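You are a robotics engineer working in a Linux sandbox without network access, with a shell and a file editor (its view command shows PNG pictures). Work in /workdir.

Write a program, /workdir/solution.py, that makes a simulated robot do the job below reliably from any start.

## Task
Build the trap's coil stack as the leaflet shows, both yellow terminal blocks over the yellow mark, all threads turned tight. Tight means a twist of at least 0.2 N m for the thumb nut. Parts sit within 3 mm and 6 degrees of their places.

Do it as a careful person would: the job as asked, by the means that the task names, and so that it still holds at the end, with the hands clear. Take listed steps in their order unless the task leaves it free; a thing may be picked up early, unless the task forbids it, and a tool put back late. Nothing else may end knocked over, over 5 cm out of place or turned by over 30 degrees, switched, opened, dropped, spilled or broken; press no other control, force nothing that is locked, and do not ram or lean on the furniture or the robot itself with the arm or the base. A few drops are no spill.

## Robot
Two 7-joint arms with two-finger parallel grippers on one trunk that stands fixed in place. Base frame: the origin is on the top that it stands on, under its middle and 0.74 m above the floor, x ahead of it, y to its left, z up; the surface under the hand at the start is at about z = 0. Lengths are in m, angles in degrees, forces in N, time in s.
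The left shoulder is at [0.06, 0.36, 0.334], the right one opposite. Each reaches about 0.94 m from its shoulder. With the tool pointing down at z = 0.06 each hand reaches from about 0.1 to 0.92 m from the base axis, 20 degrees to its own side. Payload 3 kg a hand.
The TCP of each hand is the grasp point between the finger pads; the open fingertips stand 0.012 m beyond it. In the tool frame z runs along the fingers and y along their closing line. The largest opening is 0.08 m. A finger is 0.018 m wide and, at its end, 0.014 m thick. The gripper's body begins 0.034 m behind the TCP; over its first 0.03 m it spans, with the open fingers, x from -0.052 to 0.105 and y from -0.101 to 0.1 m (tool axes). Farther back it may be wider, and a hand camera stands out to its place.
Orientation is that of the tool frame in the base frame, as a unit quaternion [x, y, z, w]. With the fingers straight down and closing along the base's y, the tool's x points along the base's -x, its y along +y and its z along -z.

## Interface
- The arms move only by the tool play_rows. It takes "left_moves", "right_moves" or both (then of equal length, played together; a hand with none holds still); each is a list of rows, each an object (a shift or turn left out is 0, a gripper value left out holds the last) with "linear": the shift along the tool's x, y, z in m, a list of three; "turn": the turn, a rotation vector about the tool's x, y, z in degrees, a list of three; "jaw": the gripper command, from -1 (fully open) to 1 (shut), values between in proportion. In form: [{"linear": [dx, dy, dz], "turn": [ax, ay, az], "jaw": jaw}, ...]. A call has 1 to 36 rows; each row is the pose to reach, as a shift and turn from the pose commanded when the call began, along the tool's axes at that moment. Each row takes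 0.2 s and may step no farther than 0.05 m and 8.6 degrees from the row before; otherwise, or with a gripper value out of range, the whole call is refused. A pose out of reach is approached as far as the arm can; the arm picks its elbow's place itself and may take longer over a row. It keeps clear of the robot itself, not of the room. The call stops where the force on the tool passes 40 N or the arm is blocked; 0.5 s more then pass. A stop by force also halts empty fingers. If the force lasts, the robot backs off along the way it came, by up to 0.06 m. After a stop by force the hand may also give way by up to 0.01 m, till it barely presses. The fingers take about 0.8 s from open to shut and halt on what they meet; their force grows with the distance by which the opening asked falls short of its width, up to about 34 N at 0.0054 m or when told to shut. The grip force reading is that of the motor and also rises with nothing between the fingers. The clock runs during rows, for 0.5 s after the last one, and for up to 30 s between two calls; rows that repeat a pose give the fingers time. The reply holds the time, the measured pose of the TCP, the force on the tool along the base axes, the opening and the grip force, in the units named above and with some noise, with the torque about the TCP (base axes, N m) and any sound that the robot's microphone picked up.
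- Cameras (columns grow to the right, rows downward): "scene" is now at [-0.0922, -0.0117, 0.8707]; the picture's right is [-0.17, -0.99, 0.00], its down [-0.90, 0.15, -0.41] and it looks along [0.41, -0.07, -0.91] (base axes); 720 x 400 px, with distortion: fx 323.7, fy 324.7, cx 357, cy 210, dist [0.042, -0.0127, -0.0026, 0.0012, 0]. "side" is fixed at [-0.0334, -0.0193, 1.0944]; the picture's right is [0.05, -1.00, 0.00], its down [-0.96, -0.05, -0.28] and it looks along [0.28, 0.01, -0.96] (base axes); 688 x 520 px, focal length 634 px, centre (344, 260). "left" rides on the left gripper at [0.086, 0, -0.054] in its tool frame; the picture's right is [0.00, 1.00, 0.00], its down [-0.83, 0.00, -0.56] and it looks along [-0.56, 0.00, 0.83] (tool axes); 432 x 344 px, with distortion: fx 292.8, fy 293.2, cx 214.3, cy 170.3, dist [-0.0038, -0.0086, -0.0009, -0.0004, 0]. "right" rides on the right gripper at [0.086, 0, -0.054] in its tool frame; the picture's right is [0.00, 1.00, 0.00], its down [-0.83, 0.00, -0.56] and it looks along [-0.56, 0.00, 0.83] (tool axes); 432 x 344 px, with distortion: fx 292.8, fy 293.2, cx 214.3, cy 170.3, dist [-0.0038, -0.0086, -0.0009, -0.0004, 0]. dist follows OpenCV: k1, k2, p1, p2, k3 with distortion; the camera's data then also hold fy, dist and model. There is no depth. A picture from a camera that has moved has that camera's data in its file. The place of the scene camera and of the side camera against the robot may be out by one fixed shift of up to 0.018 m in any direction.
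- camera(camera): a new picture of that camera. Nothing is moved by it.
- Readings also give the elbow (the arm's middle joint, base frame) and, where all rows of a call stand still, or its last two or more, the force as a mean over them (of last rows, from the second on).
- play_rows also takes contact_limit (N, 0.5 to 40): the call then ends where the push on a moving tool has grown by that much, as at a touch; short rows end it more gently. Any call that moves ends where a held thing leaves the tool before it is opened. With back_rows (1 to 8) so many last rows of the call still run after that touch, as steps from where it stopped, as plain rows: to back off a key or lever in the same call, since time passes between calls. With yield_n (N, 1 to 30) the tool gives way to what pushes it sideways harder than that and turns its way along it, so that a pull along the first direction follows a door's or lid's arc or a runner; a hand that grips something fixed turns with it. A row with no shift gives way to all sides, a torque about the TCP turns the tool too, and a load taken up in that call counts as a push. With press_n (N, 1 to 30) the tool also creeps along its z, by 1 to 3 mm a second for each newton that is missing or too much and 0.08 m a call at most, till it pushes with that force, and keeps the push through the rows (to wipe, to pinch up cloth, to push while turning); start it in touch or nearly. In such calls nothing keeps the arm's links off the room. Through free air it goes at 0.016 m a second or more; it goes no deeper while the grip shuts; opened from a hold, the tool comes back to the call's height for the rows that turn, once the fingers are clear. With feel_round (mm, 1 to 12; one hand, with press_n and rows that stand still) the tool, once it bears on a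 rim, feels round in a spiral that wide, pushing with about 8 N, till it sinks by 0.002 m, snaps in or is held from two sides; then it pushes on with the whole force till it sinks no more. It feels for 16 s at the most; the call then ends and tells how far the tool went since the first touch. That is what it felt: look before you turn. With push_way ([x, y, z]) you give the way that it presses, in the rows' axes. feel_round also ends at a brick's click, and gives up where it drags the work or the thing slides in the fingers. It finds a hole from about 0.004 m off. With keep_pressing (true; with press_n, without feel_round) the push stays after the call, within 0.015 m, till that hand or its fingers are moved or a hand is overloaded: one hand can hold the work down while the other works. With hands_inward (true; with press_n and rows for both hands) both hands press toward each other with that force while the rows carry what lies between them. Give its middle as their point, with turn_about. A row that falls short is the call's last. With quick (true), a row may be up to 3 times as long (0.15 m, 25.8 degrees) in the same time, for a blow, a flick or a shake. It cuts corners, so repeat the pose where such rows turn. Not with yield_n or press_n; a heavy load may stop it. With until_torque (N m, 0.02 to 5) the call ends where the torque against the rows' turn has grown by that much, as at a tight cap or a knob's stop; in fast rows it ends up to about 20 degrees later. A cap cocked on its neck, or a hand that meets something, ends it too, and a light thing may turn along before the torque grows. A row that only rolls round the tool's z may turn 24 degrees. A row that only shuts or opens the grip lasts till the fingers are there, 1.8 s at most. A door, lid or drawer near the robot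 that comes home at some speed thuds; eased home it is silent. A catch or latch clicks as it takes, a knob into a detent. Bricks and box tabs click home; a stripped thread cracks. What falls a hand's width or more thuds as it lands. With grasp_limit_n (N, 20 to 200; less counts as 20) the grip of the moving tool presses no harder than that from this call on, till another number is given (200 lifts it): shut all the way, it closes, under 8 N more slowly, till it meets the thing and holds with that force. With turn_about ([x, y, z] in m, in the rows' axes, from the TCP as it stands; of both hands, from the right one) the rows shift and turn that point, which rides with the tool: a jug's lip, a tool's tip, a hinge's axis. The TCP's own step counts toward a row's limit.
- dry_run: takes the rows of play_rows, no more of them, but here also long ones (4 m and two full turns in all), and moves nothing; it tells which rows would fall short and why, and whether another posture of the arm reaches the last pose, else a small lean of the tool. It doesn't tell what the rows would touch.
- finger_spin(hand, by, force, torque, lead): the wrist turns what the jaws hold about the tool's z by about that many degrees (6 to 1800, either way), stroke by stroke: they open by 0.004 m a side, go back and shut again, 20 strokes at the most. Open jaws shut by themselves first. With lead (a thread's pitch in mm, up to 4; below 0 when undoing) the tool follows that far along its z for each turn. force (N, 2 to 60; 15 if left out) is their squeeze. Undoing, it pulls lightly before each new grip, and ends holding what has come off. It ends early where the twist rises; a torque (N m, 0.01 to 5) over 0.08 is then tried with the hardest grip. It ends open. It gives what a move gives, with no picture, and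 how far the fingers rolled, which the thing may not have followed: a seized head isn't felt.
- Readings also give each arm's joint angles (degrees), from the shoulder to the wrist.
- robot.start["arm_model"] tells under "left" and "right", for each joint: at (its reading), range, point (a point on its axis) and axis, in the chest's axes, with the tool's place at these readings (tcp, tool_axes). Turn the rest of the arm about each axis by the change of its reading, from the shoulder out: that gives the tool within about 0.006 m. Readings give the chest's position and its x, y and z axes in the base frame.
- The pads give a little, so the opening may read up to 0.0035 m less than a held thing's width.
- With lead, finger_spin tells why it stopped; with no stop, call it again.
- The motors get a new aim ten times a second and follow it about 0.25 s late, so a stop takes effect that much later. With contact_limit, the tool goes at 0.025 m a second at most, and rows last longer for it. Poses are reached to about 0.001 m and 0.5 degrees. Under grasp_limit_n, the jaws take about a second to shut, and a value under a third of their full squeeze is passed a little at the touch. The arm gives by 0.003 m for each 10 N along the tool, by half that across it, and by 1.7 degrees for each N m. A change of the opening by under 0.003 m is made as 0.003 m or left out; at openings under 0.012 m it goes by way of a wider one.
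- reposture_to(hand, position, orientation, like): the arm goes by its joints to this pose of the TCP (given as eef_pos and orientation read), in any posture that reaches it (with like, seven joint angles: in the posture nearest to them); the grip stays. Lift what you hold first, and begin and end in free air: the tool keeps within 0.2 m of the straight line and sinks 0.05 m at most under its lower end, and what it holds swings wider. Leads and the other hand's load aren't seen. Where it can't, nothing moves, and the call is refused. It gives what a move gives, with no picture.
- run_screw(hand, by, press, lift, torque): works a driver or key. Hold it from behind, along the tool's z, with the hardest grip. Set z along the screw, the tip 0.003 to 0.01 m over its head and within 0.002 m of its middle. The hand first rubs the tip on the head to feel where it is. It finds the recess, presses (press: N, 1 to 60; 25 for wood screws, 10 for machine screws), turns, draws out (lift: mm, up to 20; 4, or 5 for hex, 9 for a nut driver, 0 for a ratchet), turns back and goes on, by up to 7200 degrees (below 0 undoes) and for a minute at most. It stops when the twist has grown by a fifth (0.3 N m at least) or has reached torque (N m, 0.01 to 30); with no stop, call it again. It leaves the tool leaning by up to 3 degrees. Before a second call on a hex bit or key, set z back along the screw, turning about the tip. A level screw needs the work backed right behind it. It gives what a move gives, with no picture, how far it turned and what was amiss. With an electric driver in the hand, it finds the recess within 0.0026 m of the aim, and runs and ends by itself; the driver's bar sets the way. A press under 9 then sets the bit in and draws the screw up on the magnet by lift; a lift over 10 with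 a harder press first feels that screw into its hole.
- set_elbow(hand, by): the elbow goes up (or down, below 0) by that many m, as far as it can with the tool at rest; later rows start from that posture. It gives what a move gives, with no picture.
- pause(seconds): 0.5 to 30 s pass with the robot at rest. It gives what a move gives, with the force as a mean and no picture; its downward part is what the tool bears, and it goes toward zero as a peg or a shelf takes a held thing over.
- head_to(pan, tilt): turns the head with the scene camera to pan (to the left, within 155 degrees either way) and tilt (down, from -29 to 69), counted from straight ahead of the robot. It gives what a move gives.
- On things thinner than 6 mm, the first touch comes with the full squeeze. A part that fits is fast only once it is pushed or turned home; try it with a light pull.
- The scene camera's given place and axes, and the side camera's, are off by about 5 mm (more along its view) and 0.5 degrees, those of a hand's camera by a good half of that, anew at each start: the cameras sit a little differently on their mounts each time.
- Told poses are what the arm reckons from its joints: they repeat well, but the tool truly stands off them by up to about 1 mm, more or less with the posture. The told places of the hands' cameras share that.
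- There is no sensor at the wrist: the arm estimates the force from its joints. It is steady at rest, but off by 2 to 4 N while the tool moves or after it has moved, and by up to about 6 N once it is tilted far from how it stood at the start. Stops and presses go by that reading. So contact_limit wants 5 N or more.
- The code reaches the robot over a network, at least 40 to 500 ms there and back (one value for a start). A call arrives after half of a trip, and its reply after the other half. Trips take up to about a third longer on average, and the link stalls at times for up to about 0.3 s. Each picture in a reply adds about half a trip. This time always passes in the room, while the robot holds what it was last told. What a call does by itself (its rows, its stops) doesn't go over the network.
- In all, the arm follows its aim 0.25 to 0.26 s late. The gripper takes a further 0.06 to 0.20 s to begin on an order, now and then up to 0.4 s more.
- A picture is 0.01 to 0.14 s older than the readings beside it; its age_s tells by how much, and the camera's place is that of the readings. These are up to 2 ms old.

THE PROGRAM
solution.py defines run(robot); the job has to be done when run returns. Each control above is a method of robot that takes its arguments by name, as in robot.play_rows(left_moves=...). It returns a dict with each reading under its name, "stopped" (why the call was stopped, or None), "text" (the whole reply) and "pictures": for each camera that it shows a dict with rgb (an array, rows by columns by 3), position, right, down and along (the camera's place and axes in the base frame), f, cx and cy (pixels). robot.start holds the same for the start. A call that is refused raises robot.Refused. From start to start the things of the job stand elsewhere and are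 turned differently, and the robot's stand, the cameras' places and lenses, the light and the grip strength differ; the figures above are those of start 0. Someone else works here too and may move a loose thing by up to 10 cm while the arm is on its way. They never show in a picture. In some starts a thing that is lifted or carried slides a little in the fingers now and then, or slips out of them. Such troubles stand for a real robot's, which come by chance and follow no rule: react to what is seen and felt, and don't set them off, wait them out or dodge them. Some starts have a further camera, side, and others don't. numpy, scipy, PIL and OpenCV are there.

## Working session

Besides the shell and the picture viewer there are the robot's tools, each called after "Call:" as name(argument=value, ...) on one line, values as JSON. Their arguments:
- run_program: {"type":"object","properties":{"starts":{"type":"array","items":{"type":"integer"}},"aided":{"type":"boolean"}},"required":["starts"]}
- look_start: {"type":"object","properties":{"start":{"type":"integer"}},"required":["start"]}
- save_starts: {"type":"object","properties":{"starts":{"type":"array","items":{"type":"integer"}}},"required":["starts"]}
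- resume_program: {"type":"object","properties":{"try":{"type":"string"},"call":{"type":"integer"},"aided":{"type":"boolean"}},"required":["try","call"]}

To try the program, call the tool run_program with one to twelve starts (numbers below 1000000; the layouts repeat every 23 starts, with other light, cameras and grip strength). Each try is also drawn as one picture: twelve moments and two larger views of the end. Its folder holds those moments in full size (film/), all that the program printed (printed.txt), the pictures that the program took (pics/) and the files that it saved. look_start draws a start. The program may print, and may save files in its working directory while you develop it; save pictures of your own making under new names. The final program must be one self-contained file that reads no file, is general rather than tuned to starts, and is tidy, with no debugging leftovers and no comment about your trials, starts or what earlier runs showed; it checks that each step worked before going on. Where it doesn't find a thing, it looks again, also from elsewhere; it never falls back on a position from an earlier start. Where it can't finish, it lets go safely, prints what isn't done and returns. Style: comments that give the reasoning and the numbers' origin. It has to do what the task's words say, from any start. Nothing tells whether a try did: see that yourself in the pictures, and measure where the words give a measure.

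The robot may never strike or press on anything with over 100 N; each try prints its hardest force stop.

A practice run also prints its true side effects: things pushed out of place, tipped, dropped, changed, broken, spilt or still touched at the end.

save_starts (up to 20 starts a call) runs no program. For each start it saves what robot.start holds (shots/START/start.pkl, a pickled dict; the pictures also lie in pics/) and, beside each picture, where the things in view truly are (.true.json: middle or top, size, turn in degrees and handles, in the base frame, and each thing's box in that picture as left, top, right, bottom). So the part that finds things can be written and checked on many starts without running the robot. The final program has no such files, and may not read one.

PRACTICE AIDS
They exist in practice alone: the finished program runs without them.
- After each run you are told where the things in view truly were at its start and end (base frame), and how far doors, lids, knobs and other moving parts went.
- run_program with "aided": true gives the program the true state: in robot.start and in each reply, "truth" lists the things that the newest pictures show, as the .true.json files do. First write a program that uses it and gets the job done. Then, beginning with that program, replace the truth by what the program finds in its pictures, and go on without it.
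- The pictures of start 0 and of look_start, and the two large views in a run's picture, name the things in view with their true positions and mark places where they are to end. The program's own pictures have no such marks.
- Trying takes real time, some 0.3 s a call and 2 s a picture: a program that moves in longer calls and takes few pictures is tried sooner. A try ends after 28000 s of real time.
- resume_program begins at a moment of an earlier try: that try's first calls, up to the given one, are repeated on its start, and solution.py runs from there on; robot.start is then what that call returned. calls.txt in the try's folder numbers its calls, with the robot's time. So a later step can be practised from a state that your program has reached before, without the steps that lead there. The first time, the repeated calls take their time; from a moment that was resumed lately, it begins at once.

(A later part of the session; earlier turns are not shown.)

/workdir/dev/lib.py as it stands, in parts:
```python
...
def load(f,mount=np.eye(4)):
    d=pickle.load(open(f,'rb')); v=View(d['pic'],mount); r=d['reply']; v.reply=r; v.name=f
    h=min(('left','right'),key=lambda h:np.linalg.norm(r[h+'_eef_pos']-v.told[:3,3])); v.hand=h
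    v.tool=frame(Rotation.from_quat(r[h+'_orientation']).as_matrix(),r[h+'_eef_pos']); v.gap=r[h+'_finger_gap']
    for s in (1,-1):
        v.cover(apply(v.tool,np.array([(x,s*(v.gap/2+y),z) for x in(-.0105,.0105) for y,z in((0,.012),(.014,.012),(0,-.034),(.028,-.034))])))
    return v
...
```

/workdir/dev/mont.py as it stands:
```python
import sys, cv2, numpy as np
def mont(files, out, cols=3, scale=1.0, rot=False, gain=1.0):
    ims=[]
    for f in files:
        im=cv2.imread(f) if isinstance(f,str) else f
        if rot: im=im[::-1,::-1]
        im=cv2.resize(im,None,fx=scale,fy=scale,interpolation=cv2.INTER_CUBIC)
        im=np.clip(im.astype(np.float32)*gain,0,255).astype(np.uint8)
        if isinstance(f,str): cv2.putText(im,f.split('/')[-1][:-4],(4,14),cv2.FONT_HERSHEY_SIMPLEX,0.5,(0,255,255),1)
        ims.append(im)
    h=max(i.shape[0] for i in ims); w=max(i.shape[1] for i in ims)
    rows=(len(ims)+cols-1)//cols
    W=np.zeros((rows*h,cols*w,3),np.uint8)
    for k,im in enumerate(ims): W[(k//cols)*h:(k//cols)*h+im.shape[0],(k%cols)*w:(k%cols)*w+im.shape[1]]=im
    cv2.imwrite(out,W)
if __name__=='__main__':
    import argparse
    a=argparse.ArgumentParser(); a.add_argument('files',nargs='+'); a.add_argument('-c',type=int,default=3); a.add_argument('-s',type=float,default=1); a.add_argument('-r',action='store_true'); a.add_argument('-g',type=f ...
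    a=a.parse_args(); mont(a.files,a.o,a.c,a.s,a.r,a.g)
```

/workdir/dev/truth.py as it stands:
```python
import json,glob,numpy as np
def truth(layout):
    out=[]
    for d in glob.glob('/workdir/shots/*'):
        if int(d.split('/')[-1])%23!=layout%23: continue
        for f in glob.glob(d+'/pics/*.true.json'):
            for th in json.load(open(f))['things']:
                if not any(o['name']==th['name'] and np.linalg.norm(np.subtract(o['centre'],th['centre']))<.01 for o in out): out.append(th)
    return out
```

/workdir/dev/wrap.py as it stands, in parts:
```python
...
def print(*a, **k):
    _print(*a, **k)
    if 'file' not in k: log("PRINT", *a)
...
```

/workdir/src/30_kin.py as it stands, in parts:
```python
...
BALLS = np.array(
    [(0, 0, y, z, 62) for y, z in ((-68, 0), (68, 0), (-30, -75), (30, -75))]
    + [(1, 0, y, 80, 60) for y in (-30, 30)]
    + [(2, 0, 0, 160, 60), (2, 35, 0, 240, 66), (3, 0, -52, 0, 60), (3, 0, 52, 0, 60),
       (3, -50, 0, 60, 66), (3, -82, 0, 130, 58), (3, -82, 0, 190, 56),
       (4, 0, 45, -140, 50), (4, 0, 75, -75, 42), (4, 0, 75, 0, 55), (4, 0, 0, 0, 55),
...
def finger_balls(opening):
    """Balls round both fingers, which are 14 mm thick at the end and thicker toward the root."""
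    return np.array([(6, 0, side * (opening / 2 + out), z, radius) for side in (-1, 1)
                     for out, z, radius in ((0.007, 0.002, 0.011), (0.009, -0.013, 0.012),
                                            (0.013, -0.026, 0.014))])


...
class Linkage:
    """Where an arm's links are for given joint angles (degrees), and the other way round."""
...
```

```bash
cd /workdir; cat src/20_vision.py; cat dev/lib.py dev/ed.py dev/fake.py
```

```text
# ---------------------------------------------------------------- seeing

def sample(image, pixels):
    """The image's values at these pixel places (any leading shape)."""
    flat = pixels.astype(np.float32).reshape(len(pixels), -1, 2)
    values = cv2.remap(image, flat, None, cv2.INTER_LINEAR, borderMode=cv2.BORDER_REPLICATE)
    return values.reshape(pixels.shape[:-1] + image.shape[2:])


def blur(image, sigma):
    return cv2.GaussianBlur(image, (0, 0), sigma)


def edge_field(image, faint):
    """Each pixel's edge as a vector of twice its direction, near 1 long wherever it is not faint.

    So an edge counts the same whatever its contrast and whichever side is the brighter."""
    dx, dy = (cv2.Sobel(image, cv2.CV_32F, *order, scale=1 / 8) for order in ((1, 0), (0, 1)))
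    field = np.dstack([(dx * dx - dy * dy).sum(2), 2 * (dx * dy).sum(2)])
    return field / ((dx * dx + dy * dy).sum(2) + faint ** 2)[..., None]


class View:
    """A picture and its camera. mount is the error in the camera's told place, once known."""

    def __init__(self, picture, mount=np.eye(4)):
        self.image = blur(picture["rgb"].astype(np.float32), 0.6)
        self.size = np.array(self.image.shape[1::-1])
        self.focal = np.array([picture["f"], picture.get("fy", picture["f"])])
        self.centre = np.array([picture["cx"], picture["cy"]])
        self.lens = np.array(picture.get("dist", np.zeros(5)), float)
        axes = np.stack([picture[name] for name in ("right", "down", "along")], 1)
        self.told = frame(Rotation.from_matrix(axes).as_matrix(), picture["position"])
        self.pose = self.told @ mount
        self.open = np.zeros(self.image.shape[:2], np.float32)  # 1 where nothing known is in the way
        self.open[3:-3, 3:-3] = 1
        self.logs = np.log(self.image + 4)
        self.colour = self.logs @ np.array([[1, 0, 0], [-1, -1, 1], [0, 1, 0]], np.float32)

    def pixels(self, points):
        """Where points given in the camera's own frame show (OpenCV's lens model)."""
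        x, y = np.moveaxis(np.clip(points[..., :2] / np.maximum(points[..., 2:], 1e-3), -2, 2), -1, 0)
        k1, k2, p1, p2, k3 = self.lens
        r2 = np.minimum(x * x + y * y, 3)
        k = 1 + r2 * (k1 + r2 * (k2 + r2 * k3))
        return np.stack([x * k + 2 * p1 * x * y + p2 * (r2 + 2 * x * x),
                         y * k + 2 * p2 * x * y + p1 * (r2 + 2 * y * y)], -1) * self.focal + self.centre

    def project(self, points):
        return self.pixels(apply(inv(self.pose), points))

    def on_plane(self, pixels, height):
        """Where these pixels meet a level plane."""
        matrix = np.array([[self.focal[0], 0, self.centre[0]], [0, self.focal[1], self.centre[1]], [0, 0, 1]])
        rays = cv2.undistortPoints(np.array(pixels, float).reshape(-1, 1, 2), matrix, self.lens)[:, 0]
        rays = np.c_[rays, np.ones(len(rays))] @ self.pose[:3, :3].T
        return self.pose[:3, 3] + rays * (height - self.pose[2, 3]) / np.minimum(rays[:, 2:], -1e-3)

    def shows(self, points):
        return sample(self.open, self.project(points)) > 0.99

    def patch(self, corners):
        """The pixels behind which the convex thing with these corners lies."""
        hull = cv2.convexHull(self.project(corners).round().astype(np.int32))
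        return cv2.fillConvexPoly(np.zeros(self.open.shape, np.uint8), hull, 1) > 0

    def cover(self, corners):
        self.open[cv2.dilate(self.patch(corners).astype(np.uint8), np.ones((5, 5))) > 0] = 0

    def keep_to(self, wanted):
        """Leaves out the pixels that look at places on the table which are not wanted."""
        coarse = np.dstack(np.meshgrid(*(np.arange(2, length, 4) for length in self.size)))
        keep = wanted(self.on_plane(coarse, 0.01)).reshape(coarse.shape[:2]).astype(np.float32)
        self.open *= cv2.resize(keep, tuple(self.size), interpolation=cv2.INTER_NEAREST)

    def mat(self):
        """1 on the mat: the greenest of what shows, and all that joins on to it without an edge.

        Glare and shadow change the mat's colour as much as a part does, but softly."""
        red, blue, _ = np.moveaxis(blur(self.colour, 1.0), 2, 0)
        purple = np.where(np.abs(blue) < 0.55, red + 0.25 * blue, 1)
        green = purple < np.percentile(purple[self.open > 0], 5) + 0.15
        rough = np.linalg.norm(blur(self.logs, 1.2) - blur(self.logs, 2.5), axis=2)
        smooth = ((rough < 0.008 + 2.5 * np.median(rough)) * self.open).astype(np.uint8)
        _, patches = cv2.connectedComponents(cv2.morphologyEx(cv2.erode(smooth, np.ones((3, 3))), cv2.MORPH_OPEN, np.ones((7, 7))))
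        greenness = np.bincount(patches.ravel(), green.ravel()) / np.bincount(patches.ravel())
        return (green | ((greenness > 0.1)[patches] & (patches > 0))).astype(np.float32)

    def tints(self):
        """Each pixel's colour less that of the mat round it, which takes out the light's colour."""
        weight = cv2.erode(self.mat * self.open, np.ones((5, 5)))[..., None]
        small = cv2.resize(np.dstack([self.colour * weight, weight]), None, fx=1 / 8, fy=1 / 8,
                           interpolation=cv2.INTER_AREA)
        small = blur(small, 2) + 0.02 * blur(small, 8) + 1e-4 * small.mean((0, 1))
        return self.colour - cv2.resize(small[..., :3] / (small[..., 3:] + 1e-12), tuple(self.size))

    def strange(self):
        """From 0 on the mat to 1 on other things. Brightness counts least, because of shadows."""
        return np.clip(np.linalg.norm(self.tints * np.float32([16, 7, 2.5]), axis=2) - 1, 0, 1)

    def edges_near(self, pose, solids, window):
        """For points on a shape's edges, the picture's strongest edge within a window (pixels).

        Gives the points, where their edges are, the normals there, and which have an edge at all.
        The pose is that of the shape in the camera's frame."""
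        eye = inv(pose)[:3, 3]
        points, ways = outline(solids, eye, 7 * np.linalg.norm(eye) / self.focal[0])
        at = self.pixels(apply(pose, points))
        along = self.pixels(apply(pose, points + ways * 1e-4)) - at
        length = np.linalg.norm(along, axis=1)
        usable = (sample(self.open, at) > 0.99) & (length > 0.3 * np.median(length))  # not seen end-on
        if not usable.any():
            return points[usable], at[usable], at[usable], usable[usable]
        points, at, along = points[usable], at[usable], (along / (length[:, None] + 1e-12))[usable]
        normal = along[:, ::-1] * [1, -1]
        steps = np.arange(-window - 1, window + 1.01, 0.25)
        lines = at[:, None] + steps[:, None] * normal[:, None]
        profile = sum(sample(self.image, lines + k * along[:, None]) for k in (-1, 0, 1)) / 3
        slope, steps = np.linalg.norm(profile[:, 4:] - profile[:, :-4], axis=2), steps[2:-2]
        peak = (slope[:, 1:-1] >= slope[:, 2:]) & (slope[:, 1:-1] >= slope[:, :-2])
        merit = peak * slope[:, 1:-1] * np.exp(-(steps[1:-1] / window) ** 2)
        rows, best = np.arange(len(points)), merit.argmax(1) + 1
        before, top, after = (slope[rows, best + k] for k in (-1, 0, 1))
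        place = steps[best] + 0.125 * (before - after) / np.minimum(before - 2 * top + after, -1e-6)
        clear = peak.any(1) & (top > 1.5 + 0.03 * profile.mean((1, 2)))  # above the picture's grain
        return points, at + place[:, None] * normal, normal, clear


def fit(views, solids, placing, spread, window):
    """Finds the numbers for which a shape's edges lie best on the edges in the pictures.

    placing(numbers, view) is the shape's pose in that camera's frame; the numbers are expected
    to be 0, give or take spread. Gives them, and the share of edge points that then have an edge
    within a pixel."""
    spread = np.array(spread, float)
    numbers = np.zeros(len(spread))
    for width in np.geomspace(max(window, 2), 1.5, 6):
        matches = [view.edges_near(placing(numbers, view), solids, width) for view in views]
        clear = np.concatenate([match[3] for match in matches])
        if clear.sum() < 8:
            return numbers, 0.0

        def misses(trial):
            return np.concatenate([((view.pixels(apply(placing(trial, view), points)) - at) * normal).sum(1)
                                   for view, (points, at, normal, _) in zip(views, matches)])[clear]

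        miss = misses(numbers)
        slopes = np.stack([(misses(numbers + step) - miss) / 0.01 for step in np.diag(spread) * 0.01], 1)
        change = np.zeros(len(spread))
        for _ in range(5):  # least squares with Cauchy weights, so that stray edges count little
            weight = 1 / (1 + ((miss + slopes @ change) / (width / 3)) ** 2) / (width / 2) ** 2
            change = -np.linalg.solve(slopes.T * weight @ slopes + np.eye(len(spread)),
                                      slopes.T * weight @ miss + numbers / spread)
        numbers = numbers + change * spread
    return numbers, (np.abs(misses(numbers)) < 1).sum() / len(clear)


def spreads(x, y, z, about_x, about_y, about_z):
    """Spreads for fit, from mm and degrees."""
    return np.r_[np.array([x, y, z]) * MM, np.radians([about_x, about_y, about_z])] + 1e-6


def refine(view, solids, pose, spread, leeway, axes=None):
    """The pose near the given one that suits the picture, and the share of its edges that were found.

    Edges are sought up to leeway (m) away. The spreads count in the frame axes, or in the pose's own."""
    axes = pose if axes is None else axes
    before, after = inv(view.pose) @ axes, inv(axes) @ pose
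    window = leeway * view.focal[0] / np.linalg.norm((before @ after)[:3, 3])
    numbers, share = fit([view], solids, lambda six, _: before @ nudge(six) @ after, spread, window)
    return axes @ nudge(numbers) @ after, share


def search(view, kind, alike, half, height):
    """Level poses at which an outline (half sizes; one for a circle) of the kind's colour shows.

    The picture is redrawn from above on the outline's plane, and there the outline is tried at
    every place and turn: edges along it, the kind's colour inside it and not round it."""
    cell = float(max(max(half) / 22, (view.pose[2, 3] - height) / view.focal[0], 0.8 * MM))
    border = view.on_plane(np.array(list(itertools.product((0, 0.5, 1), repeat=2))) * view.size, height)[:, :2]
    reach = 1.8 * view.pose[2, 3]  # up to 60 degrees aslant
    low, high = np.clip([border.min(0), border.max(0)], view.pose[:2, 3] - reach, view.pose[:2, 3] + reach)
    margin = int(1.15 * np.linalg.norm(half) / cell) + 6
    xs, ys = (np.arange(a - margin * cell, b + margin * cell, cell) for a, b in zip(low, high))
    pixels = view.project(np.dstack([*np.meshgrid(xs, ys), np.full((len(ys), len(xs)), height)]))
    shown = sample(view.open, pixels)
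    tinted = sample(alike, pixels) * shown
    # Only where there is some of the colour is the costly part done.
    some = cv2.blur(tinted, (int(1.6 * min(half) / cell),) * 2) > 0.15
    _, _, boxes, _ = cv2.connectedComponentsWithStats(cv2.dilate(some.astype(np.uint8), np.ones((5, 5))))
    grid = np.dstack(np.meshgrid(*[np.arange(-margin, margin + 1) * cell] * 2))
    yaws = np.arange(0, 180, math.degrees(2.5 * cell / max(half))) if len(half) == 2 else [0]
    stencils = [stencil(grid @ spin("z", math.radians(yaw))[:2, :2], half, cell, yaw) for yaw in yaws]
    found = []
    for left, top, width, depth, _ in boxes[1:]:
        left, top = max(left - margin, 0), max(top - margin, 0)
        area = np.s_[top:top + depth + 2 * margin, left:left + width + 2 * margin]
        if min(shown[area].shape) <= 2 * margin:
            continue
        layers = np.dstack([edge_field(sample(view.logs, pixels[area]), 0.03) * shown[area][..., None], tinted[area]])
        scores = np.array([cv2.matchTemplate(layers, each, cv2.TM_CCORR) for each in stencils])
        best = scores.max(0)
        peaks = (best == cv2.dilate(best, np.ones((9, 9)))) & (best > 0.5)
        for row, column in np.argwhere(peaks):
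            pose = level(xs[left + margin + column], ys[top + margin + row], 0, yaws[scores[:, row, column].argmax()])
            found.append((best[row, column], pose))
    return [pose for _, pose in sorted(found, key=lambda each: -each[0])[:kind.count + 2]]


def stencil(grid, half, cell, yaw):
    """Weights for edge_field and likeness that score about 2 on a perfect outline."""
    if len(half) == 1:
        outside, facing = np.linalg.norm(grid, axis=2) - half[0], np.arctan2(grid[..., 1], grid[..., 0])
    else:
        beyond = np.abs(grid) - half
        outside, facing = beyond.max(2), beyond.argmax(2) * np.pi / 2 + math.radians(yaw)
    rim = np.exp(-(outside / (1.2 * cell)) ** 2)
    inside = (outside < 0) & (outside > -0.5 * min(half))
    around = (outside > 2 * cell) & (outside < 6 * cell)
    return np.dstack([np.cos(2 * facing) * rim / rim.sum(), np.sin(2 * facing) * rim / rim.sum(),
                      inside / inside.sum() - 0.7 * around / around.sum()]).astype(np.float32)


def likeness(view, kind):
    """From 0 to 1, how well each pixel's colour suits the kind.

    Small parts are of metal or glass and mirror what is round them. So from close by, where
    their shape tells enough, any colour but the mat's counts for something."""
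    suits = np.exp(-(((view.tints - kind.tint) / kind.spread) ** 2).sum(2) / 4)
    least = 0.45 if kind.small and view.pose[2, 3] < 0.22 else 0
    return ((least + (1 - least) * suits) * view.strange).astype(np.float32)


def resemblance(view, kind, pose, alike):
    """From 0 to 1: the part's colour shows on it, mat shows round it, and enough of it is in view."""
    eye = apply(inv(pose), view.pose[:3, 3])
    rim = view.project(apply(pose, outline(kind.solids, eye, 0.004)[0]))
    margin = 3 + 0.1 * np.ptp(rim, axis=0).max()
    pixels = np.dstack(np.meshgrid(*np.linspace(rim.min(0) - margin, rim.max(0) + margin, 48).T))
    behind = apply(inv(pose), view.on_plane(pixels, -0.01))
    hit = np.array([solid.hides(behind, eye).reshape(48, 48) for solid in kind.solids])
    shown, body = sample(view.open, pixels) > 0.99, hit.any(0)
    wide, narrow = (cv2.dilate(body.astype(np.uint8), np.ones((size, size))) for size in (9, 3))
    own, around = hit[0] & ~hit[1:].any(0) & shown, (wide > narrow) & shown
    if own.sum() < 10 or around.sum() < 10 or shown[body].mean() < 0.65:
        return 0.0
    return sample(alike, pixels)[own].mean() * (1 - sample(view.strange, pixels)[around].mean())


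def candidates(view, kind):
    """Where a part of this kind may lie on the table, each with a merit from 0 to 1."""
    alike = likeness(view, kind)
    for rest, half, height in kind.rests:
        for footing in search(view, kind, alike, half, height):
            if kind.yellow:  # the outline leaves two turns; the yellow patch tells them apart
                turns = [footing, footing @ turn("z", 180)]
                patch = (np.array(kind.yellow) + np.outer(range(-8, 9, 2), (1, 0, 0))) * MM
                spots = np.array([apply(each, patch) for each in turns])
                yellowness = np.median(-sample(view.tints, view.project(spots))[..., 1], 1)
                yellowness[view.shows(spots).mean(1) < 0.7] = 0.25  # out of sight: between yes and no
                if abs(yellowness[0] - yellowness[1]) < 0.15:
                    continue
                footing = turns[yellowness.argmax()]
            spread = spreads(4, 4, 0, 0, 0, 5 * (len(half) - 1))
            pose, share = refine(view, kind.solids, footing @ rest, spread, 3 * MM, footing)
            thing = Thing(kind, pose)
            # From aslant a standing sleeve looks much like a lying one, and it is the likelier.
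            yield share * resemblance(view, kind, pose, alike) * (0.75 if thing.lying() else 1), thing


def sightings(view, kinds):
    """The parts that the picture shows. Where candidates overlap, plates win, and then merit."""
    found, taken = [], np.zeros(view.open.shape, bool)
    ranked = sorted((each for kind in kinds for each in candidates(view, kind) if each[0] > 0.22),
                    key=lambda each: (each[1].kind.small, -each[0]))
    for merit, thing in ranked:
        patch = view.patch(apply(thing.pose, thing.kind.solids[0].corners()))
        if taken[patch].mean() < 0.25:
            thing.merit = merit
            found.append(thing)
            taken |= patch
    return found


def find_leaflet(view):
    """The level pose of the leaflet's lower edge, or None.

    Every place and turn before the robot is tried: the board's outline has to lie on edges,
    with mat in front of it and none on it."""
    field, mat = blur(edge_field(view.logs, 0.04), 2.5), blur(view.mat, 2)
    points, ways = outline(LEAFLET, np.array([0, 0.16, 1]), 0.035)
    points, ahead = apply(LEAFLET_LEAN, points), apply(LEAFLET_LEAN, points + ways * 0.01)
    across = np.linspace(-0.2, 0.2, 9)
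    before = np.c_[across, np.full(9, -0.02), np.zeros(9)]
    board = apply(LEAFLET_LEAN, np.array([(x, y, 0) for x in across for y in (0.02, 0.1)]))
    places = np.array(list(itertools.product(np.arange(0.2, 0.75, 0.01), np.arange(-0.45, 0.45, 0.012), [0])))
    best = (-1, None)
    for yaw in range(-155, -24, 2):
        def seen(where, some):
            return view.project(where[:, None] + apply(turn("z", yaw), some))

        likely = places[sample(mat, seen(places, before)).mean(1) - sample(mat, seen(places, board)).mean(1) > 0.6]
        if len(likely):
            at = seen(likely, points)
            dx, dy = np.moveaxis(seen(likely, ahead) - at, 2, 0)
            facing = 2 * np.arctan2(dx, -dy)
            score = (sample(field, at) * np.dstack([np.cos(facing), np.sin(facing)])).sum(2).mean(1)
            best = max(best, (score.max(), level(*likely[score.argmax()], yaw)), key=lambda each: each[0])
    if best[1] is None:
        return None
    pose, share = refine(view, LEAFLET, best[1] @ LEAFLET_LEAN, spreads(15, 15, 5, 1.5, 0.5, 3), 0.02, best[1])
    edge = pose @ inv(LEAFLET_LEAN)
    return level(*edge[:2, 3], 0, heading(edge)) if share > 0.45 else None
import glob,pickle,sys,time,json,os
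sys.path.insert(0,'/workdir/dev')
for f in sorted(glob.glob('/workdir/src/*.py')): exec(compile(open(f).read(),f,'exec'))
from mont import mont
from truth import truth
np.set_printoptions(precision=3,suppress=True,linewidth=170)
def load(f,mount=np.eye(4)):
    d=pickle.load(open(f,'rb')); v=View(d['pic'],mount); r=d['reply']; v.reply=r; v.name=f
    h=min(('left','right'),key=lambda h:np.linalg.norm(r[h+'_eef_pos']-v.told[:3,3])); v.hand=h
    v.tool=frame(Rotation.from_quat(r[h+'_orientation']).as_matrix(),r[h+'_eef_pos']); v.gap=r[h+'_finger_gap']
    for s in (1,-1):
        v.cover(apply(v.tool,np.array([(x,s*(v.gap/2+y),z) for x in(-.0105,.0105) for y,z in((0,.012),(.014,.012),(0,-.034),(.028,-.034))])))
    return v
def draw(v,items,s=2,gain=1.3):
    im=np.clip(cv2.resize(v.image[:,:,::-1],None,fx=s,fy=s,interpolation=cv2.INTER_CUBIC)*gain,0,255)
    im=(im*(.6+.4*cv2.resize(v.open,None,fx=s,fy=s))[...,None]).astype(np.uint8)
    for solids,pose,*txt in items:
        M=inv(v.pose)@pose; P,at,n,ok=v.edges_near(M,solids,1.5); uv=v.pixels(apply(M,P)); ok=ok&(np.linalg.norm(uv-at,axis=1)<1)
        for u,o in zip(uv,ok): cv2.circle(im,tuple(((u*s+(s-1)/2)*8).astype(int)),8,(0,255,0) if o else (0,0,255),-1,cv2.LINE_AA,3)
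        if txt: cv2.putText(im,txt[0],tuple((v.project(pose[:3,3])*s).astype(int)),0,.45,(0,255,255),1)
    return im
KN={k.name:k for k in KINDS}
def loadv(run,n):
    d=pickle.load(open(f'/workdir/runs/{run}/v{n:03d}.pkl','rb')); r=d['reply']; st=d['state']; v0=View(d['pic'])
    h=min(('left','right'),key=lambda h:np.linalg.norm(r[h+'_eef_pos']-v0.told[:3,3]))
    if v0.size[0]!=432: v0.pose[:3,3]+=st['head_error']; v0.st=st; return v0
    v=load(f'/workdir/runs/{run}/v{n:03d}.pkl',st['arms'][h]['mount']); v.st=st; v.arm=st['arms'][h]; return v
def revive(v):
    "A Job in the state that a logged picture was taken in"
    class R:
        class Refused(Exception): pass
        start=None
    r=R(); lay=pickle.load(open('/workdir/shots/0/start.pkl','rb')); r.start=lay
    j=Job(r); st=v.st; j.arms[0].readings.update(getattr(v,'reply',{}))
    j.base,j.leaflet,j.head_error=st['base'],st['leaflet'],st['head_error']
    j.built=[Thing(KN[k],p) for k,p in st['built']]; j.loose=[]
    for k,p,m in st['loose']:
        t=Thing(KN[k],p); t.merit=m; j.loose.append(t)
    for a in j.arms:
        s=st['arms'][a.name]; a.mount,a.base,a.aim,a.opening=s['mount'],s['base'],s['aim'],s['opening']
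        a.held=s['held'] and Thing(KN[s['held'][0]],s['held'][1])
        if st['active']==a.name: j.active=a
    return j
def sub(f,a,b,n=1):
    s=open(f).read(); assert s.count(a)>=1,(f,a); open(f,'w').write(s.replace(a,b) if n==0 else s.replace(a,b,n))
def between(f,a,b,new):
    s=open(f).read(); i=s.index(a); j=s.index(b,i) if b else len(s); open(f,'w').write(s[:i]+new+s[j:])
H,P,V,K,A,B,J=['/workdir/src/'+n+'.py' for n in('00_head','10_parts','20_vision','30_kin','40_arm','50_bench','60_job')]; W='/workdir/dev/wrap.py'
# offline planning test: a Job with true poses and a kinematic stand-in for the robot
exec(open('/workdir/dev/lib.py').read())
class Fake:
    class Refused(Exception): pass
    def __init__(s,layout): s.start=pickle.load(open(f'/workdir/shots/{layout}/start.pkl','rb'))
def true_base(layout):
    b=pickle.load(open('/workdir/dev/bases.pkl','rb'))[layout%23]
    xs=min((.35,.30),key=lambda x:abs(x-b[0,3])); ys=.135 if layout%23==12 else round(b[1,3]/.05)*.05
    return level(xs,ys,0,-135 if layout%23==12 else -90)
def make(layout):
    j=Job(Fake(layout)); T=truth(layout); K={k.name:k for k in KINDS}
    lf=[t for t in T if t['name']=='leaflet'][0]
    def setq(a,q): a.readings[a.name+'_joint angles']=list(q)
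    j.setq=setq; j.moves=[]
    def swing(a):
        def f(q): j.moves.append(np.abs(q-a.joints()).max()); setq(a,q); return True
        return f
    for a in j.arms: a.swing=swing(a)
    j.park()
    j.leaflet=level(*lf['centre'][:2],0,lf['yaw'])@shift(y=-.0965); j.base=true_base(layout)
    for a in j.arms: a.base=j.base
    j.loose=[Thing(K[t['name']],level(*t['centre'][:2],0,t['yaw'] if K[t['name']].period else 0)) for t in T if t['name'] in K]
    return j
if __name__=='__main__':
  for layout in map(int,sys.argv[1:]):
    t0=time.time(); j=make(layout); out=[]
    for a in j.arms:
        o=j.viewpoints(a,j.base[:3,3]+[0,0,.03],.28); out.append(f'views {len(o)}')
    for kind,place in STEPS:
        things=[t for t in j.loose if t.kind is kind]
        if not things: out.append('?'); j.built.append(Thing(kind,place)); continue
        try:
            p=j.choose_pick(things,place); relay=''
            if p is None: p=j.choose_pick(things,None); relay='RELAY'
            if p is None: out.append(kind.name+' NONE'); j.loose.remove(things[0]); j.built.append(Thing(kind,place)); continue
            a=p.arm; a.opening=kind.opening; j.travel(a,p.joints); j.loose.remove(p.thing); a.held=p.held; e=None
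            if not relay: e=j.choose_entry(a,p.held,place); j.travel(a,e.joints)
            a.held=None
            out.append(f"{kind.name.split()[0 if 'coil' in kind.name else -1][:3]}:{a.name[0]}{p.tilt or ''}/{p.cost:.1f}"+(f"/{e.cost:.1f}"+(f"/d{e.drop*1e3:.0f}" if e.drop else '') if e else relay))
        except Trouble as tr: out.append(f'{kind.name} TROUBLE {tr}'); a.held=None; j.setq(a,PARKED)
        j.built.append(Thing(kind,place))
    print(layout,f'{time.time()-t0:.0f}s',len(j.moves),' '.join(out),flush=True)
```

```bash
cd /workdir; cat dev/x_probe.py; echo ------; cat dev/t_probe3.py; echo ------; cat dev/t_probe4.py; echo -----; cat dev/t_probe2.py | head -50
```

```text
def _run(robot):
    job=Job(robot); job.find_base(job.head_view()); job.park(); v=job.head_view(); job.leaflet=find_leaflet(v); job.find_base(v)
    job.loose=[Thing(CLAMP,shift(9,9,0))]
    rng=np.random.default_rng(int(abs(robot.start['left_eef_pos'][0])*1e4)); out=[]
    def pose(c,phi,r,z,head,tilt):  # head 0: the camera looks away from c (camera between hand and c)
        return level(c[0]+r*math.cos(math.radians(phi)),c[1]+r*math.sin(math.radians(phi)),z,phi+head)@DOWN@turn('y',tilt)
    for a in job.arms: a.set_jaws(.04)
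    t0=_tm.time()
    for g in range(200):
        if _tm.time()-t0>600: break
        arm=job.arms[(g//8)%2]; side=arm.linkage.side; what=('other','other','own','own','other','own','post','other')[g%8]
        c={'other':(.06,-.36*side),'own':(.06,.36*side),'post':(0,0)}[what]
        phi={'other':side*rng.uniform(-30,100),'own':rng.uniform(-110,110),'post':side*rng.uniform(-50,110)}[what]
        tilt=rng.choice([0,0,15,35,50,-20]); head=rng.uniform(-180,180) if tilt==0 else rng.uniform(-45,45)+(0 if tilt>0 else 180)
        p0=pose(c,phi,.27,.17,head,tilt)
        try:
            f=job.space(arm).reach(p0,p0,arm.joints())
            if not f or f[0]>5: continue
            job.travel(arm,f[1])
        except Trouble as t: continue
        for k in range(14):
            ph=phi+rng.uniform(-12,12); z=rng.choice([.013,.02,.05,.085]); h=head+rng.uniform(-25,25); t=tilt+rng.uniform(-8,8)*(tilt!=0)
            poses=[pose(c,ph,.25,z,h,t),pose(c,ph,.06,z,h,t)]
            rows=[dict(linear=w[:3].tolist(),turn=np.degrees(w[3:]).tolist()) for w in (offset(arm.aim,p) for p in poses)]
            try: r=robot._r.dry_run(**{arm.name+'_moves':rows})
            except robot.Refused as e: log('refused',e); continue
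            out.append(dict(side=side,what=what,q=arm.joints(),other=job.arms[(side+1)//2].joints(),aim=arm.aim,poses=poses,par=(ph,z,h,t),text=r['text'],keys={k:v for k,v in r.items() if k not in('text','pictures')} if len(out)<3 else None))
        _pk.dump(out,open('probe.pkl','wb'))
    print(len(out),'probes')
------
from lib import *
S=[s for s in pickle.load(open('probe_s.pkl','rb')) if s['what']!='post']
balls=np.vstack([BALLS,finger_balls(.04)]); keep=balls[:,0]>=3; ids=np.flatnonzero(keep); bl=balls[keep]
M=np.array([Linkage(s['side']).balls(s['qe'][None],bl)[0] for s in S])
ps=np.array([s['side']*(1 if s['what']=='own' else -1) for s in S]); own=np.array([s['what']=='own' for s in S]); arm=np.array([s['why']=='the other arm' for s in S])
X=M[...,0]-.06; Y=M[...,1]*ps[:,None]-.36; Z=M[...,2]   # Y outward
ZS=[0,.04,.08,.14,.2,.3]
grp={}
for k,i in enumerate(ids): grp[k]=(int(bl[k,0]),round(bl[k,1],3),round(abs(bl[k,2]),3) if bl[k,0]==6 else round(bl[k,2],3),round(bl[k,3],3))
G=sorted(set(grp.values())); gi=np.array([G.index(grp[k]) for k in range(len(ids))])
def model(p):
    cx,cy,back=p[:3]; R=np.interp(Z,ZS,p[3:9]); 
    d=np.hypot(X-cx,Y-cy)-R-bl[:,4]-p[9:][gi]
    return d
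sel=np.hypot(X,Y).min(1)>0
p0=np.r_[0,0,0,[.105]*6,np.zeros(len(G))]
front=np.array([abs(s['par'][0])<75 for s in S])
def res(p): return np.r_[model(p).min(1)[front]*1e3,p[9:]*1e3*.3,p[2]]
r=least_squares(res,p0,loss='cauchy',f_scale=2,x_scale=.01); p=r.x; d=model(p)
print('centre',p[:2]*1e3,'R',p[3:9]*1e3)
for g,k in zip(G,range(99)):
    m=(gi[d.argmin(1)]==k)&front
    if m.sum()>4: print(g,'dr %.0f'%(p[9+k]*1e3),m.sum(),(np.percentile(d.min(1)[m],[2,10,50,90,98])*1e3).round(), 'z',np.percentile(Z[np.arange(len(S)),d.argmin(1)][m],[5,95]).round(2))
hand=bl[d.argmin(1),0]==6
for nm,m in (('own',own),('other',~own),('L',ps>0),('R',ps<0),('arm',arm)): print(nm,(np.percentile(d.min(1)[m&hand&front],[2,10,50,90,98])*1e3).round())
import matplotlib; matplotlib.use('Agg'); import matplotlib.pyplot as plt
f,a=plt.subplots(1,3,figsize=(15,5)); k=d.argmin(1); n=np.arange(len(S)); x,y,z=X[n,k],Y[n,k],Z[n,k]; rr=np.hypot(x,y)-bl[k,4]
a[0].scatter(rr[hand],z[hand],c=gi[k][hand],s=4,cmap='tab20'); a[1].scatter(np.degrees(np.arctan2(y,x))[hand],rr[hand],c=z[hand],s=4); a[2].scatter(rr[~hand],z[~hand],c=own[~hand],s=4); plt.tight_layout(); plt.savefig('/tmp/m.png',dpi=80)
------
from lib import *
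S=[s for s in pickle.load(open('probe_s.pkl','rb')) if s['what']!='post']
balls=np.vstack([BALLS,finger_balls(.04)]); keep=balls[:,0]>=3; bl=balls[keep]
M=np.array([Linkage(s['side']).balls(s['qe'][None],bl)[0] for s in S])
ps=np.array([s['side']*(1 if s['what']=='own' else -1) for s in S]); own=np.array([s['what']=='own' for s in S]); arm=np.array([s['why']=='the other arm' for s in S])
M[...,1]*=ps[:,None]; n=np.arange(len(S))
def dist(p): return np.array([distances(M,[b])-bl[:,4] for b in [block(shift(p[0],p[1],0),(0,0,p[3]),p[2]),block(shift(.06,.36,.15),(0,0,.15),p[4])]]).min(0).astype(float)
d0=dist([.06,.36,.1,.15,.09]); hand=bl[d0.argmin(1),0]==6; wr=d0[:,bl[:,0]<6].min(1)-d0.min(1)>.025
# scatter: ball surface radius against height, and against direction
k=d0.argmin(1); x,y,z=(M[n,k]-[.06,.36,0]).T; rr=np.hypot(x,y)-bl[k,4]; ph=np.degrees(np.arctan2(y,x))
im=np.full((520,1500,3),255,np.uint8); ks=sorted(set(k[hand&wr])); cols=cv2.applyColorMap(np.linspace(0,255,len(ks)).astype(np.uint8)[None],cv2.COLORMAP_TURBO)[0]
for i in np.flatnonzero(hand&wr):
    c=tuple(int(v) for v in cols[ks.index(k[i])])
    cv2.circle(im,(int((rr[i]-.05)*5000),int(500-z[i]*2200)),2,c,-1); cv2.circle(im,(int(900+ph[i]*3),int(500-(rr[i]-.05)*5000)),2,c,-1)
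for j,kk in enumerate(ks): cv2.putText(im,str((bl[kk,1:]*1e3).round().tolist()),(1290,20+16*j),0,.4,tuple(int(v) for v in cols[j]),1)
for r in range(60,141,10): cv2.putText(im,str(r),(int((r-50)*5)-8,515),0,.35,(0,0,0),1); cv2.putText(im,str(r),(520,int(500-(r-50)*5)+3),0,.35,(0,0,0),1)
for zz in range(0,221,20): cv2.putText(im,str(zz),(0,int(500-zz*2.2)+3),0,.35,(0,0,0),1)
for a in range(-120,121,30): cv2.putText(im,str(a),(900+a*3-8,515),0,.35,(0,0,0),1)
cv2.imwrite('/tmp/m.png',im)
-----
from lib import *
S=pickle.load(open('probe_s.pkl','rb'))
for what in ('other','own'):
    L=[s for s in S if s['what']==what and s['par'][1]<.03]
    print(what)
    for lo in range(-120,120,20):
        l=sorted((s for s in L if lo<=s['par'][0]*s['side']*(1 if what=='other' else -1)<lo+20),key=lambda s:s['r'])[:5]
        print(lo,[f"r{s['r']*1e3:.0f} z{s['par'][1]*1e3:.0f} h{wrap(s['par'][2]):.0f} t{s['par'][3]:.0f}" for s in l])
# how near the pedestals parts lie
R=[]
for k in range(23):
    for t in truth(k):
        if t['name'] in KN:
            x,y=t['centre'][:2]; r=math.hypot(x-.06,abs(y)-.36)
            if r<.165: R.append((round(r*1e3),k,t['name'],round(math.degrees(math.atan2(.36-abs(y),x-.06)))))
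print(sorted(R))
```

```bash
cd /workdir; ls runs | tr '\n' ' '; for s in 1 11; do echo == $s; grep -n "PRINT\|REFUSED" runs/014_start$s/log.txt | cut -c1-260 | head -30; done
```

```text
004_start0 005_start0 006_start0 007_start0 008_start0 009_start0 010_start0 010_start13 010_start4 011_start13 011_start17 011_start22 011_start7 012_start0 012_start2 012_start4 012_start8 013_start0 013_start1 013_start16 013_start19 013_start2 013_start3 013_start4 013_start8 014_start0 014_start1 014_start10 014_start11 014_start12 014_start13 014_start16 014_start4 014_start5 014_start6 014_start7 014_start9 015_start1 015_start12 015_start16 015_start20 015_start4 015_start9 == 1
202:[ 242.1|   424] PRINT Trying again: the blue coil slipped out of the fingers.
348:[ 857.6|  1544] REFUSED reposture_to it found no way there; nothing moved
351:[ 859.5|  1546] REFUSED reposture_to it found no way there; nothing moved
354:[ 860.9|  1548] REFUSED reposture_to it found no way there; nothing moved
355:[ 860.9|  1548] PRINT Trying again: no way was found for the left arm.
357:[ 860.9|  1552] REFUSED reposture_to it found no way there; nothing moved
360:[ 864.9|  1553] REFUSED reposture_to it found no way there; nothing moved
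364:[ 869.8|  1558] REFUSED reposture_to it found no way there; nothing moved
365:[ 869.8|  1558] PRINT Trying again: no way was found for the left arm.
368:[ 870.8|  1562] REFUSED reposture_to it found no way there; nothing moved
371:[ 874.5|  1564] REFUSED reposture_to it found no way there; nothing moved
374:[ 876.3|  1566] REFUSED reposture_to it found no way there; nothing moved
375:[ 876.3|  1566] PRINT Trying again: no way was found for the left arm.
377:[ 876.3|  1569] REFUSED reposture_to it found no way there; nothing moved
380:[ 880.0|  1571] REFUSED reposture_to it found no way there; nothing moved
383:[ 881.4|  1572] REFUSED reposture_to it found no way there; nothing moved
384:[ 881.4|  1572] PRINT Trying again: no way was found for the left arm.
388:[ 885.7|  1578] REFUSED reposture_to it found no way there; nothing moved
391:[ 887.0|  1579] REFUSED reposture_to it found no way there; nothing moved
394:[ 888.3|  1581] REFUSED reposture_to it found no way there; nothing moved
395:[ 888.3|  1581] PRINT Trying again: no way was found for the left arm.
397:[ 888.3|  1586] REFUSED reposture_to it found no way there; nothing moved
400:[ 894.0|  1588] REFUSED reposture_to it found no way there; nothing moved
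403:[ 895.5|  1590] REFUSED reposture_to it found no way there; nothing moved
404:[ 895.5|  1590] PRINT Trying again: no way was found for the left arm.
406:[ 895.5|  1595] REFUSED reposture_to it found no way there; nothing moved
409:[ 900.3|  1598] REFUSED reposture_to it found no way there; nothing moved
412:[ 901.9|  1599] REFUSED reposture_to it found no way there; nothing moved
413:[ 901.9|  1599] PRINT Trying again: no way was found for the left arm.
415:[ 901.9|  1606] REFUSED reposture_to it found no way there; nothing moved
== 11
28:[  51.6|    86] PRINT Trying again: the right arm fell short of its aim.
197:[ 232.7|   426] PRINT Trying again: neither arm can reach the spacer sleeve.
204:[ 240.9|   440] PRINT Trying again: neither arm can reach the spacer sleeve.
213:[ 250.3|   454] PRINT Trying again: the spacer sleeve is not where it was.
222:[ 257.5|   466] PRINT Trying again: the spacer sleeve is not where it was.
388:[ 772.5|  1364] REFUSED reposture_to it found no way there; nothing moved
391:[ 774.6|  1367] REFUSED reposture_to it found no way there; nothing moved
394:[ 776.4|  1369] REFUSED reposture_to it found no way there; nothing moved
395:[ 776.4|  1369] PRINT Trying again: no way was found for the left arm.
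399:[ 781.3|  1376] REFUSED reposture_to it found no way there; nothing moved
402:[ 783.1|  1377] REFUSED reposture_to it found no way there; nothing moved
405:[ 784.3|  1379] REFUSED reposture_to it found no way there; nothing moved
406:[ 784.3|  1379] PRINT Trying again: no way was found for the left arm.
408:[ 784.3|  1385] REFUSED reposture_to it found no way there; nothing moved
411:[ 789.0|  1386] REFUSED reposture_to it found no way there; nothing moved
414:[ 790.4|  1387] REFUSED reposture_to it found no way there; nothing moved
415:[ 790.4|  1387] PRINT Trying again: no way was found for the left arm.
419:[ 795.2|  1395] REFUSED reposture_to it found no way there; nothing moved
422:[ 796.7|  1396] REFUSED reposture_to it found no way there; nothing moved
425:[ 798.1|  1398] REFUSED reposture_to it found no way there; nothing moved
426:[ 798.1|  1398] PRINT Trying again: no way was found for the left arm.
428:[ 798.1|  1402] REFUSED reposture_to it found no way there; nothing moved
431:[ 801.8|  1404] REFUSED reposture_to it found no way there; nothing moved
434:[ 803.5|  1405] REFUSED reposture_to it found no way there; nothing moved
435:[ 803.5|  1405] PRINT Trying again: no way was found for the left arm.
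439:[ 808.5|  1413] REFUSED reposture_to it found no way there; nothing moved
442:[ 810.2|  1415] REFUSED reposture_to it found no way there; nothing moved
445:[ 812.4|  1417] REFUSED reposture_to it found no way there; nothing moved
446:[ 812.4|  1417] PRINT Trying again: no way was found for the left arm.
450:[ 818.8|  1425] REFUSED reposture_to it found no way there; nothing moved
```

```bash
cd /workdir; cat > /tmp/a.py <<'E'
import pickle,glob,re,collections
C=collections.Counter(); ex={}
for f in glob.glob('/workdir/runs/015_*/probe.pkl'):
    for o in pickle.load(open(f,'rb')):
        k=re.sub(r'-?[\d.]+','#',o['text']); C[k]+=1; ex[k]=o['text']
        if o['keys']: keys=o['keys']
for k,n in C.most_common(14): print(n,ex[k][:700].replace('\n',' | '),'\n')
print({k:v for k,v in keys.items() if 'left' not in k and 'right' not in k})
E
python /tmp/a.py; cd dev; python t_probe2.py
```

```text
1276 left hand would fall short: row 2 (row 2: the arm would meet the robot's body; short by 0.135 m and 0.0 degrees; no clear posture reaches the last pose from here) 

1198 right hand would fall short: row 2 (row 2: the arm would meet the robot's body; short by 0.022 m and 0.0 degrees; no clear posture reaches the last pose from here) 

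247 left hand would fall short: row 2 (row 2: joint 4 at its end (1 is at the shoulder); short by 0.13 m and 0.0 degrees; no clear posture reaches the last pose from here) 

189 right hand would fall short: row 2 (row 2: joint 4 at its end (1 is at the shoulder); short by 0.107 m and 0.0 degrees; no clear posture reaches the last pose from here) 

146 left hand would fall short: row 2 (row 2: the arm would meet the other arm; short by 0.092 m and 0.0 degrees; no clear posture reaches the last pose from here) 

91 every row is in reach 

90 right hand would fall short: row 2 (row 2: the arm would meet the other arm; short by 0.119 m and 0.0 degrees; no clear posture reaches the last pose from here) 

74 left hand would fall short: row 2 (row 2: the arm would meet the robot's body; short by 0.015 m and 0.0 degrees; no clear posture reaches the last pose from here; it does with the tool turned by [21.0, 21.0, -5.0] degrees about the base axes) 

67 right hand would fall short: row 2 (row 2: joint 4, 7 at its end (1 is at the shoulder); short by 0.09 m and 0.0 degrees; no clear posture reaches the last pose from here) 

55 left hand would fall short: row 2 (row 2: joint 4, 7 at its end (1 is at the shoulder); short by 0.106 m and 0.0 degrees; no clear posture reaches the last pose from here) 

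37 right hand would fall short: row 2 (row 2: the arm would meet the robot's body; short by 0.052 m and 0.0 degrees; no clear posture reaches the last pose from here; it does with the tool turned by [30.0, 3.0, 0.0] degrees about the base axes) 

27 left hand would fall short: row 1, 2 (row 1: the arm would meet the robot's body; short by 0.008 m and 1.0 degrees; no clear posture reaches the last pose from here) 

24 right hand would fall short: row 1, 2 (row 1: the arm would meet the robot's body; short by 0.012 m and 0.0 degrees; no clear posture reaches the last pose from here) 

23 right hand would fall short: row 1, 2 (row 1: the arm is stretched; short by 0.059 m and 3.0 degrees; no clear posture reaches the last pose from here) 

{'stopped': None}
other
-120 []
-100 []
-80 []
-60 []
-40 []
-20 ['r137 z13 h41 t41', 'r143 z20 h-153 t-16', 'r146 z13 h-169 t-12', 'r148 z13 h53 t43', 'r149 z13 h33 t33']
0 ['r115 z20 h-8 t57', 'r119 z13 h16 t56', 'r121 z20 h34 t56', 'r128 z13 h-175 t-27', 'r128 z20 h-15 t51']
20 ['r119 z20 h2 t55', 'r119 z13 h25 t57', 'r119 z20 h36 t58', 'r122 z13 h45 t56', 'r125 z13 h49 t55']
40 ['r119 z20 h20 t57', 'r119 z13 h13 t56', 'r121 z20 h-6 t55', 'r121 z20 h-21 t56', 'r121 z20 h-15 t56']
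60 ['r115 z20 h4 t57', 'r115 z20 h7 t57', 'r118 z13 h-11 t57', 'r119 z13 h-36 t57', 'r119 z20 h-15 t56']
80 ['r130 z20 h177 t-27', 'r133 z20 h-174 t-24', 'r137 z13 h180 t-20', 'r139 z20 h-140 t-25', 'r145 z13 h161 t-16']
100 []
own
-120 ['r151 z20 h-6 t30', 'r171 z20 h161 t-27', 'r183 z13 h161 t-19', 'r185 z13 h-171 t-22', 'r185 z20 h38 t16']
-100 ['r113 z20 h10 t52', 'r121 z20 h-9 t47', 'r122 z20 h-4 t46', 'r128 z20 h3 t43', 'r131 z20 h-28 t42']
-80 ['r105 z13 h-28 t58', 'r105 z20 h-15 t57', 'r107 z20 h-20 t56', 'r112 z13 h-16 t53', 'r116 z13 h-31 t52']
-60 ['r106 z20 h5 t57', 'r110 z20 h1 t55', 'r112 z13 h20 t56', 'r113 z20 h23 t55', 'r115 z20 h-16 t54']
-40 ['r112 z20 h21 t56', 'r113 z20 h10 t55', 'r116 z20 h48 t55', 'r116 z13 h40 t55', 'r119 z20 h3 t52']
-20 ['r110 z20 h-2 t58', 'r113 z13 h-26 t58', 'r115 z13 h1 t56', 'r115 z20 h-29 t57', 'r116 z13 h37 t57']
0 ['r116 z20 h1 t56', 'r118 z20 h15 t57', 'r119 z13 h-12 t55', 'r121 z13 h-27 t56', 'r121 z20 h-1 t53']
20 ['r121 z13 h31 t57', 'r121 z13 h31 t56', 'r122 z13 h27 t55', 'r125 z13 h23 t54', 'r125 z20 h37 t54']
40 ['r119 z13 h-6 t56', 'r119 z13 h-32 t58', 'r122 z13 h21 t55', 'r122 z20 h-41 t58', 'r124 z20 h43 t56']
60 ['r121 z13 h25 t57', 'r124 z20 h32 t56', 'r124 z20 h-39 t55', 'r125 z20 h-38 t53', 'r128 z13 h47 t51']
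80 ['r169 z13 h-43 t7', 'r174 z13 h-48 t13', 'r189 z20 h-4 t23', 'r191 z13 h-30 t7', 'r191 z13 h-28 t10']
100 []
[(107, 11, 'thumb nut', -5), (113, 1, 'thumb nut', 9), (122, 5, 'spacer sleeve', 31), (138, 3, 'glass cell', 87), (139, 18, 'glass cell', 71), (146, 17, 'spacer sleeve', -34), (147, 16, 'glass cell', 44), (148, 6, 'thumb nut', 0), (153, 0, 'spacer sleeve', 70), (154, 15, 'spacer sleeve', 19), (155, 13, 'thumb nut', 10), (157, 6, 'spacer sleeve', -12), (161, 7, 'spacer sleeve', 37), (161, 7, 'thumb nut', 34), (162, 8, 'glass cell', 18), (163, 3, 'clamp plate', 24)]
```

```bash
cd /workdir/dev; cat > t_probe5.py <<'E'
from lib import *
S=[s for s in pickle.load(open('probe_s.pkl','rb')) if s['what']!='post']
balls=np.vstack([BALLS,finger_balls(.04)]); 
M=np.array([Linkage(s['side']).balls(s['qe'][None],balls)[0] for s in S])
ps=np.array([s['side']*(1 if s['what']=='own' else -1) for s in S]); own=np.array([s['what']=='own' for s in S]); arm=np.array([s['why']=='the other arm' for s in S])
M0=M.copy(); M[...,1]*=ps[:,None]; n=np.arange(len(S)); link=balls[:,0]; rad=balls[:,4]
front=np.array([abs(s['par'][0])<80 for s in S]); tilt=np.array([s['par'][3] for s in S])
pairs=np.linalg.norm(M0[:,link>=4,None]-M0[:,None,link<=2],axis=3)-rad[link>=4,None]-rad[link<=2]; pairs=pairs.min((1,2))
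def cyl(cx,cy,R,top): 
    return np.hypot(np.maximum(np.hypot(M[...,0]-cx,M[...,1]-cy)-R,0),np.maximum(M[...,2]-top,0))+np.minimum(np.hypot(M[...,0]-cx,M[...,1]-cy)-R,0)-rad
def parts(p):
    return np.array([cyl(*p[:4])[:,link>=3].min(1),cyl(.06,.36,p[4],.3)[:,link>=3].min(1),pairs-p[5]])
r=least_squares(lambda p:parts(p).min(0)[front]*1e3,[.065,.354,.098,.15,.085,.02],loss='cauchy',f_scale=3,x_scale=.01); p=r.x; print(p*1e3)
d=parts(p); k=d.argmin(0); hb=cyl(*p[:4])[:,link>=3].argmin(1)+np.flatnonzero(link>=3)[0]
pc=lambda m:(m.sum(),(np.percentile(d.min(0)[m],[2,10,25,50,75,90,98])*1e3).round()) if m.sum() else 0
for i,nm in enumerate(('foot','column','pairs')): print(nm,'own',pc((k==i)&front&own),'other',pc((k==i)&front&~own))
for b in sorted(set(hb)):
    m=(k==0)&front&(hb==b)
    if m.sum()>12: print((balls[b]*[1,1e3,1e3,1e3,1e3]).round(),pc(m))
for lo,hi in((-30,-1),(-1,1),(1,25),(25,45),(45,53),(53,60)): print('tilt',lo,hi,pc((k==0)&front&(tilt>lo)&(tilt<hi)))
E
python t_probe5.py
```

```text
[ 68.894 350.119  93.702 133.417  65.546  20.287]
foot own (np.int64(437), array([-10.,  -8.,  -5.,  -1.,   2.,   4.,  11.])) other (np.int64(1697), array([-10.,  -7.,  -3.,   0.,   3.,   6.,  14.]))
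column own (np.int64(14), array([-6., -5., -4., -1.,  2.,  2.,  7.])) other (np.int64(66), array([-17.,  -9.,  -4.,   1.,  12.,  21.,  29.]))
pairs own (np.int64(114), array([-42., -26., -14.,   1.,  18.,  29.,  41.])) other 0
[  6.   0. -91. -45.  12.] (np.int64(29), array([-5., -4., -2., -1.,  1.,  2.,  2.]))
[  6.   0.  91. -45.  12.] (np.int64(35), array([-3., -2., -2.,  1.,  3.,  4., 27.]))
[  6. -30.   0. -58.  22.] (np.int64(361), array([-2.,  1.,  2.,  5.,  7., 10., 20.]))
[  6.  86.   0. -54.  20.] (np.int64(946), array([-11.,  -8.,  -6.,  -2.,   1.,   4.,   8.]))
[  6.   0. -75. -64.  30.] (np.int64(305), array([-10.,  -7.,  -4.,  -2.,   1.,   4.,  16.]))
[  6.   0.  75. -64.  30.] (np.int64(246), array([-7., -5., -3., -1.,  1.,  3.,  7.]))
[  6.   0. -27.   2.  11.] (np.int64(79), array([-12.,  -8.,   1.,   3.,   4.,   5.,   9.]))
[ 6.  0. 27.  2. 11.] (np.int64(131), array([-12.,  -7.,   1.,   2.,   3.,   5.,   8.]))
tilt -30 -1 (np.int64(324), array([-5., -2.,  1.,  5.,  7.,  8., 11.]))
tilt -1 1 (np.int64(706), array([-9., -5., -2., -0.,  3.,  5., 17.]))
tilt 1 25 (np.int64(347), array([-8., -5., -2., -0.,  2.,  4., 15.]))
tilt 25 45 (np.int64(393), array([-11.,  -8.,  -6.,  -4.,   1.,   3.,  14.]))
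tilt 45 53 (np.int64(214), array([-11.,  -8.,  -7.,  -2.,   2.,   3.,   7.]))
tilt 53 60 (np.int64(150), array([-13., -11.,  -9.,  -1.,   2.,   4.,   8.]))
```

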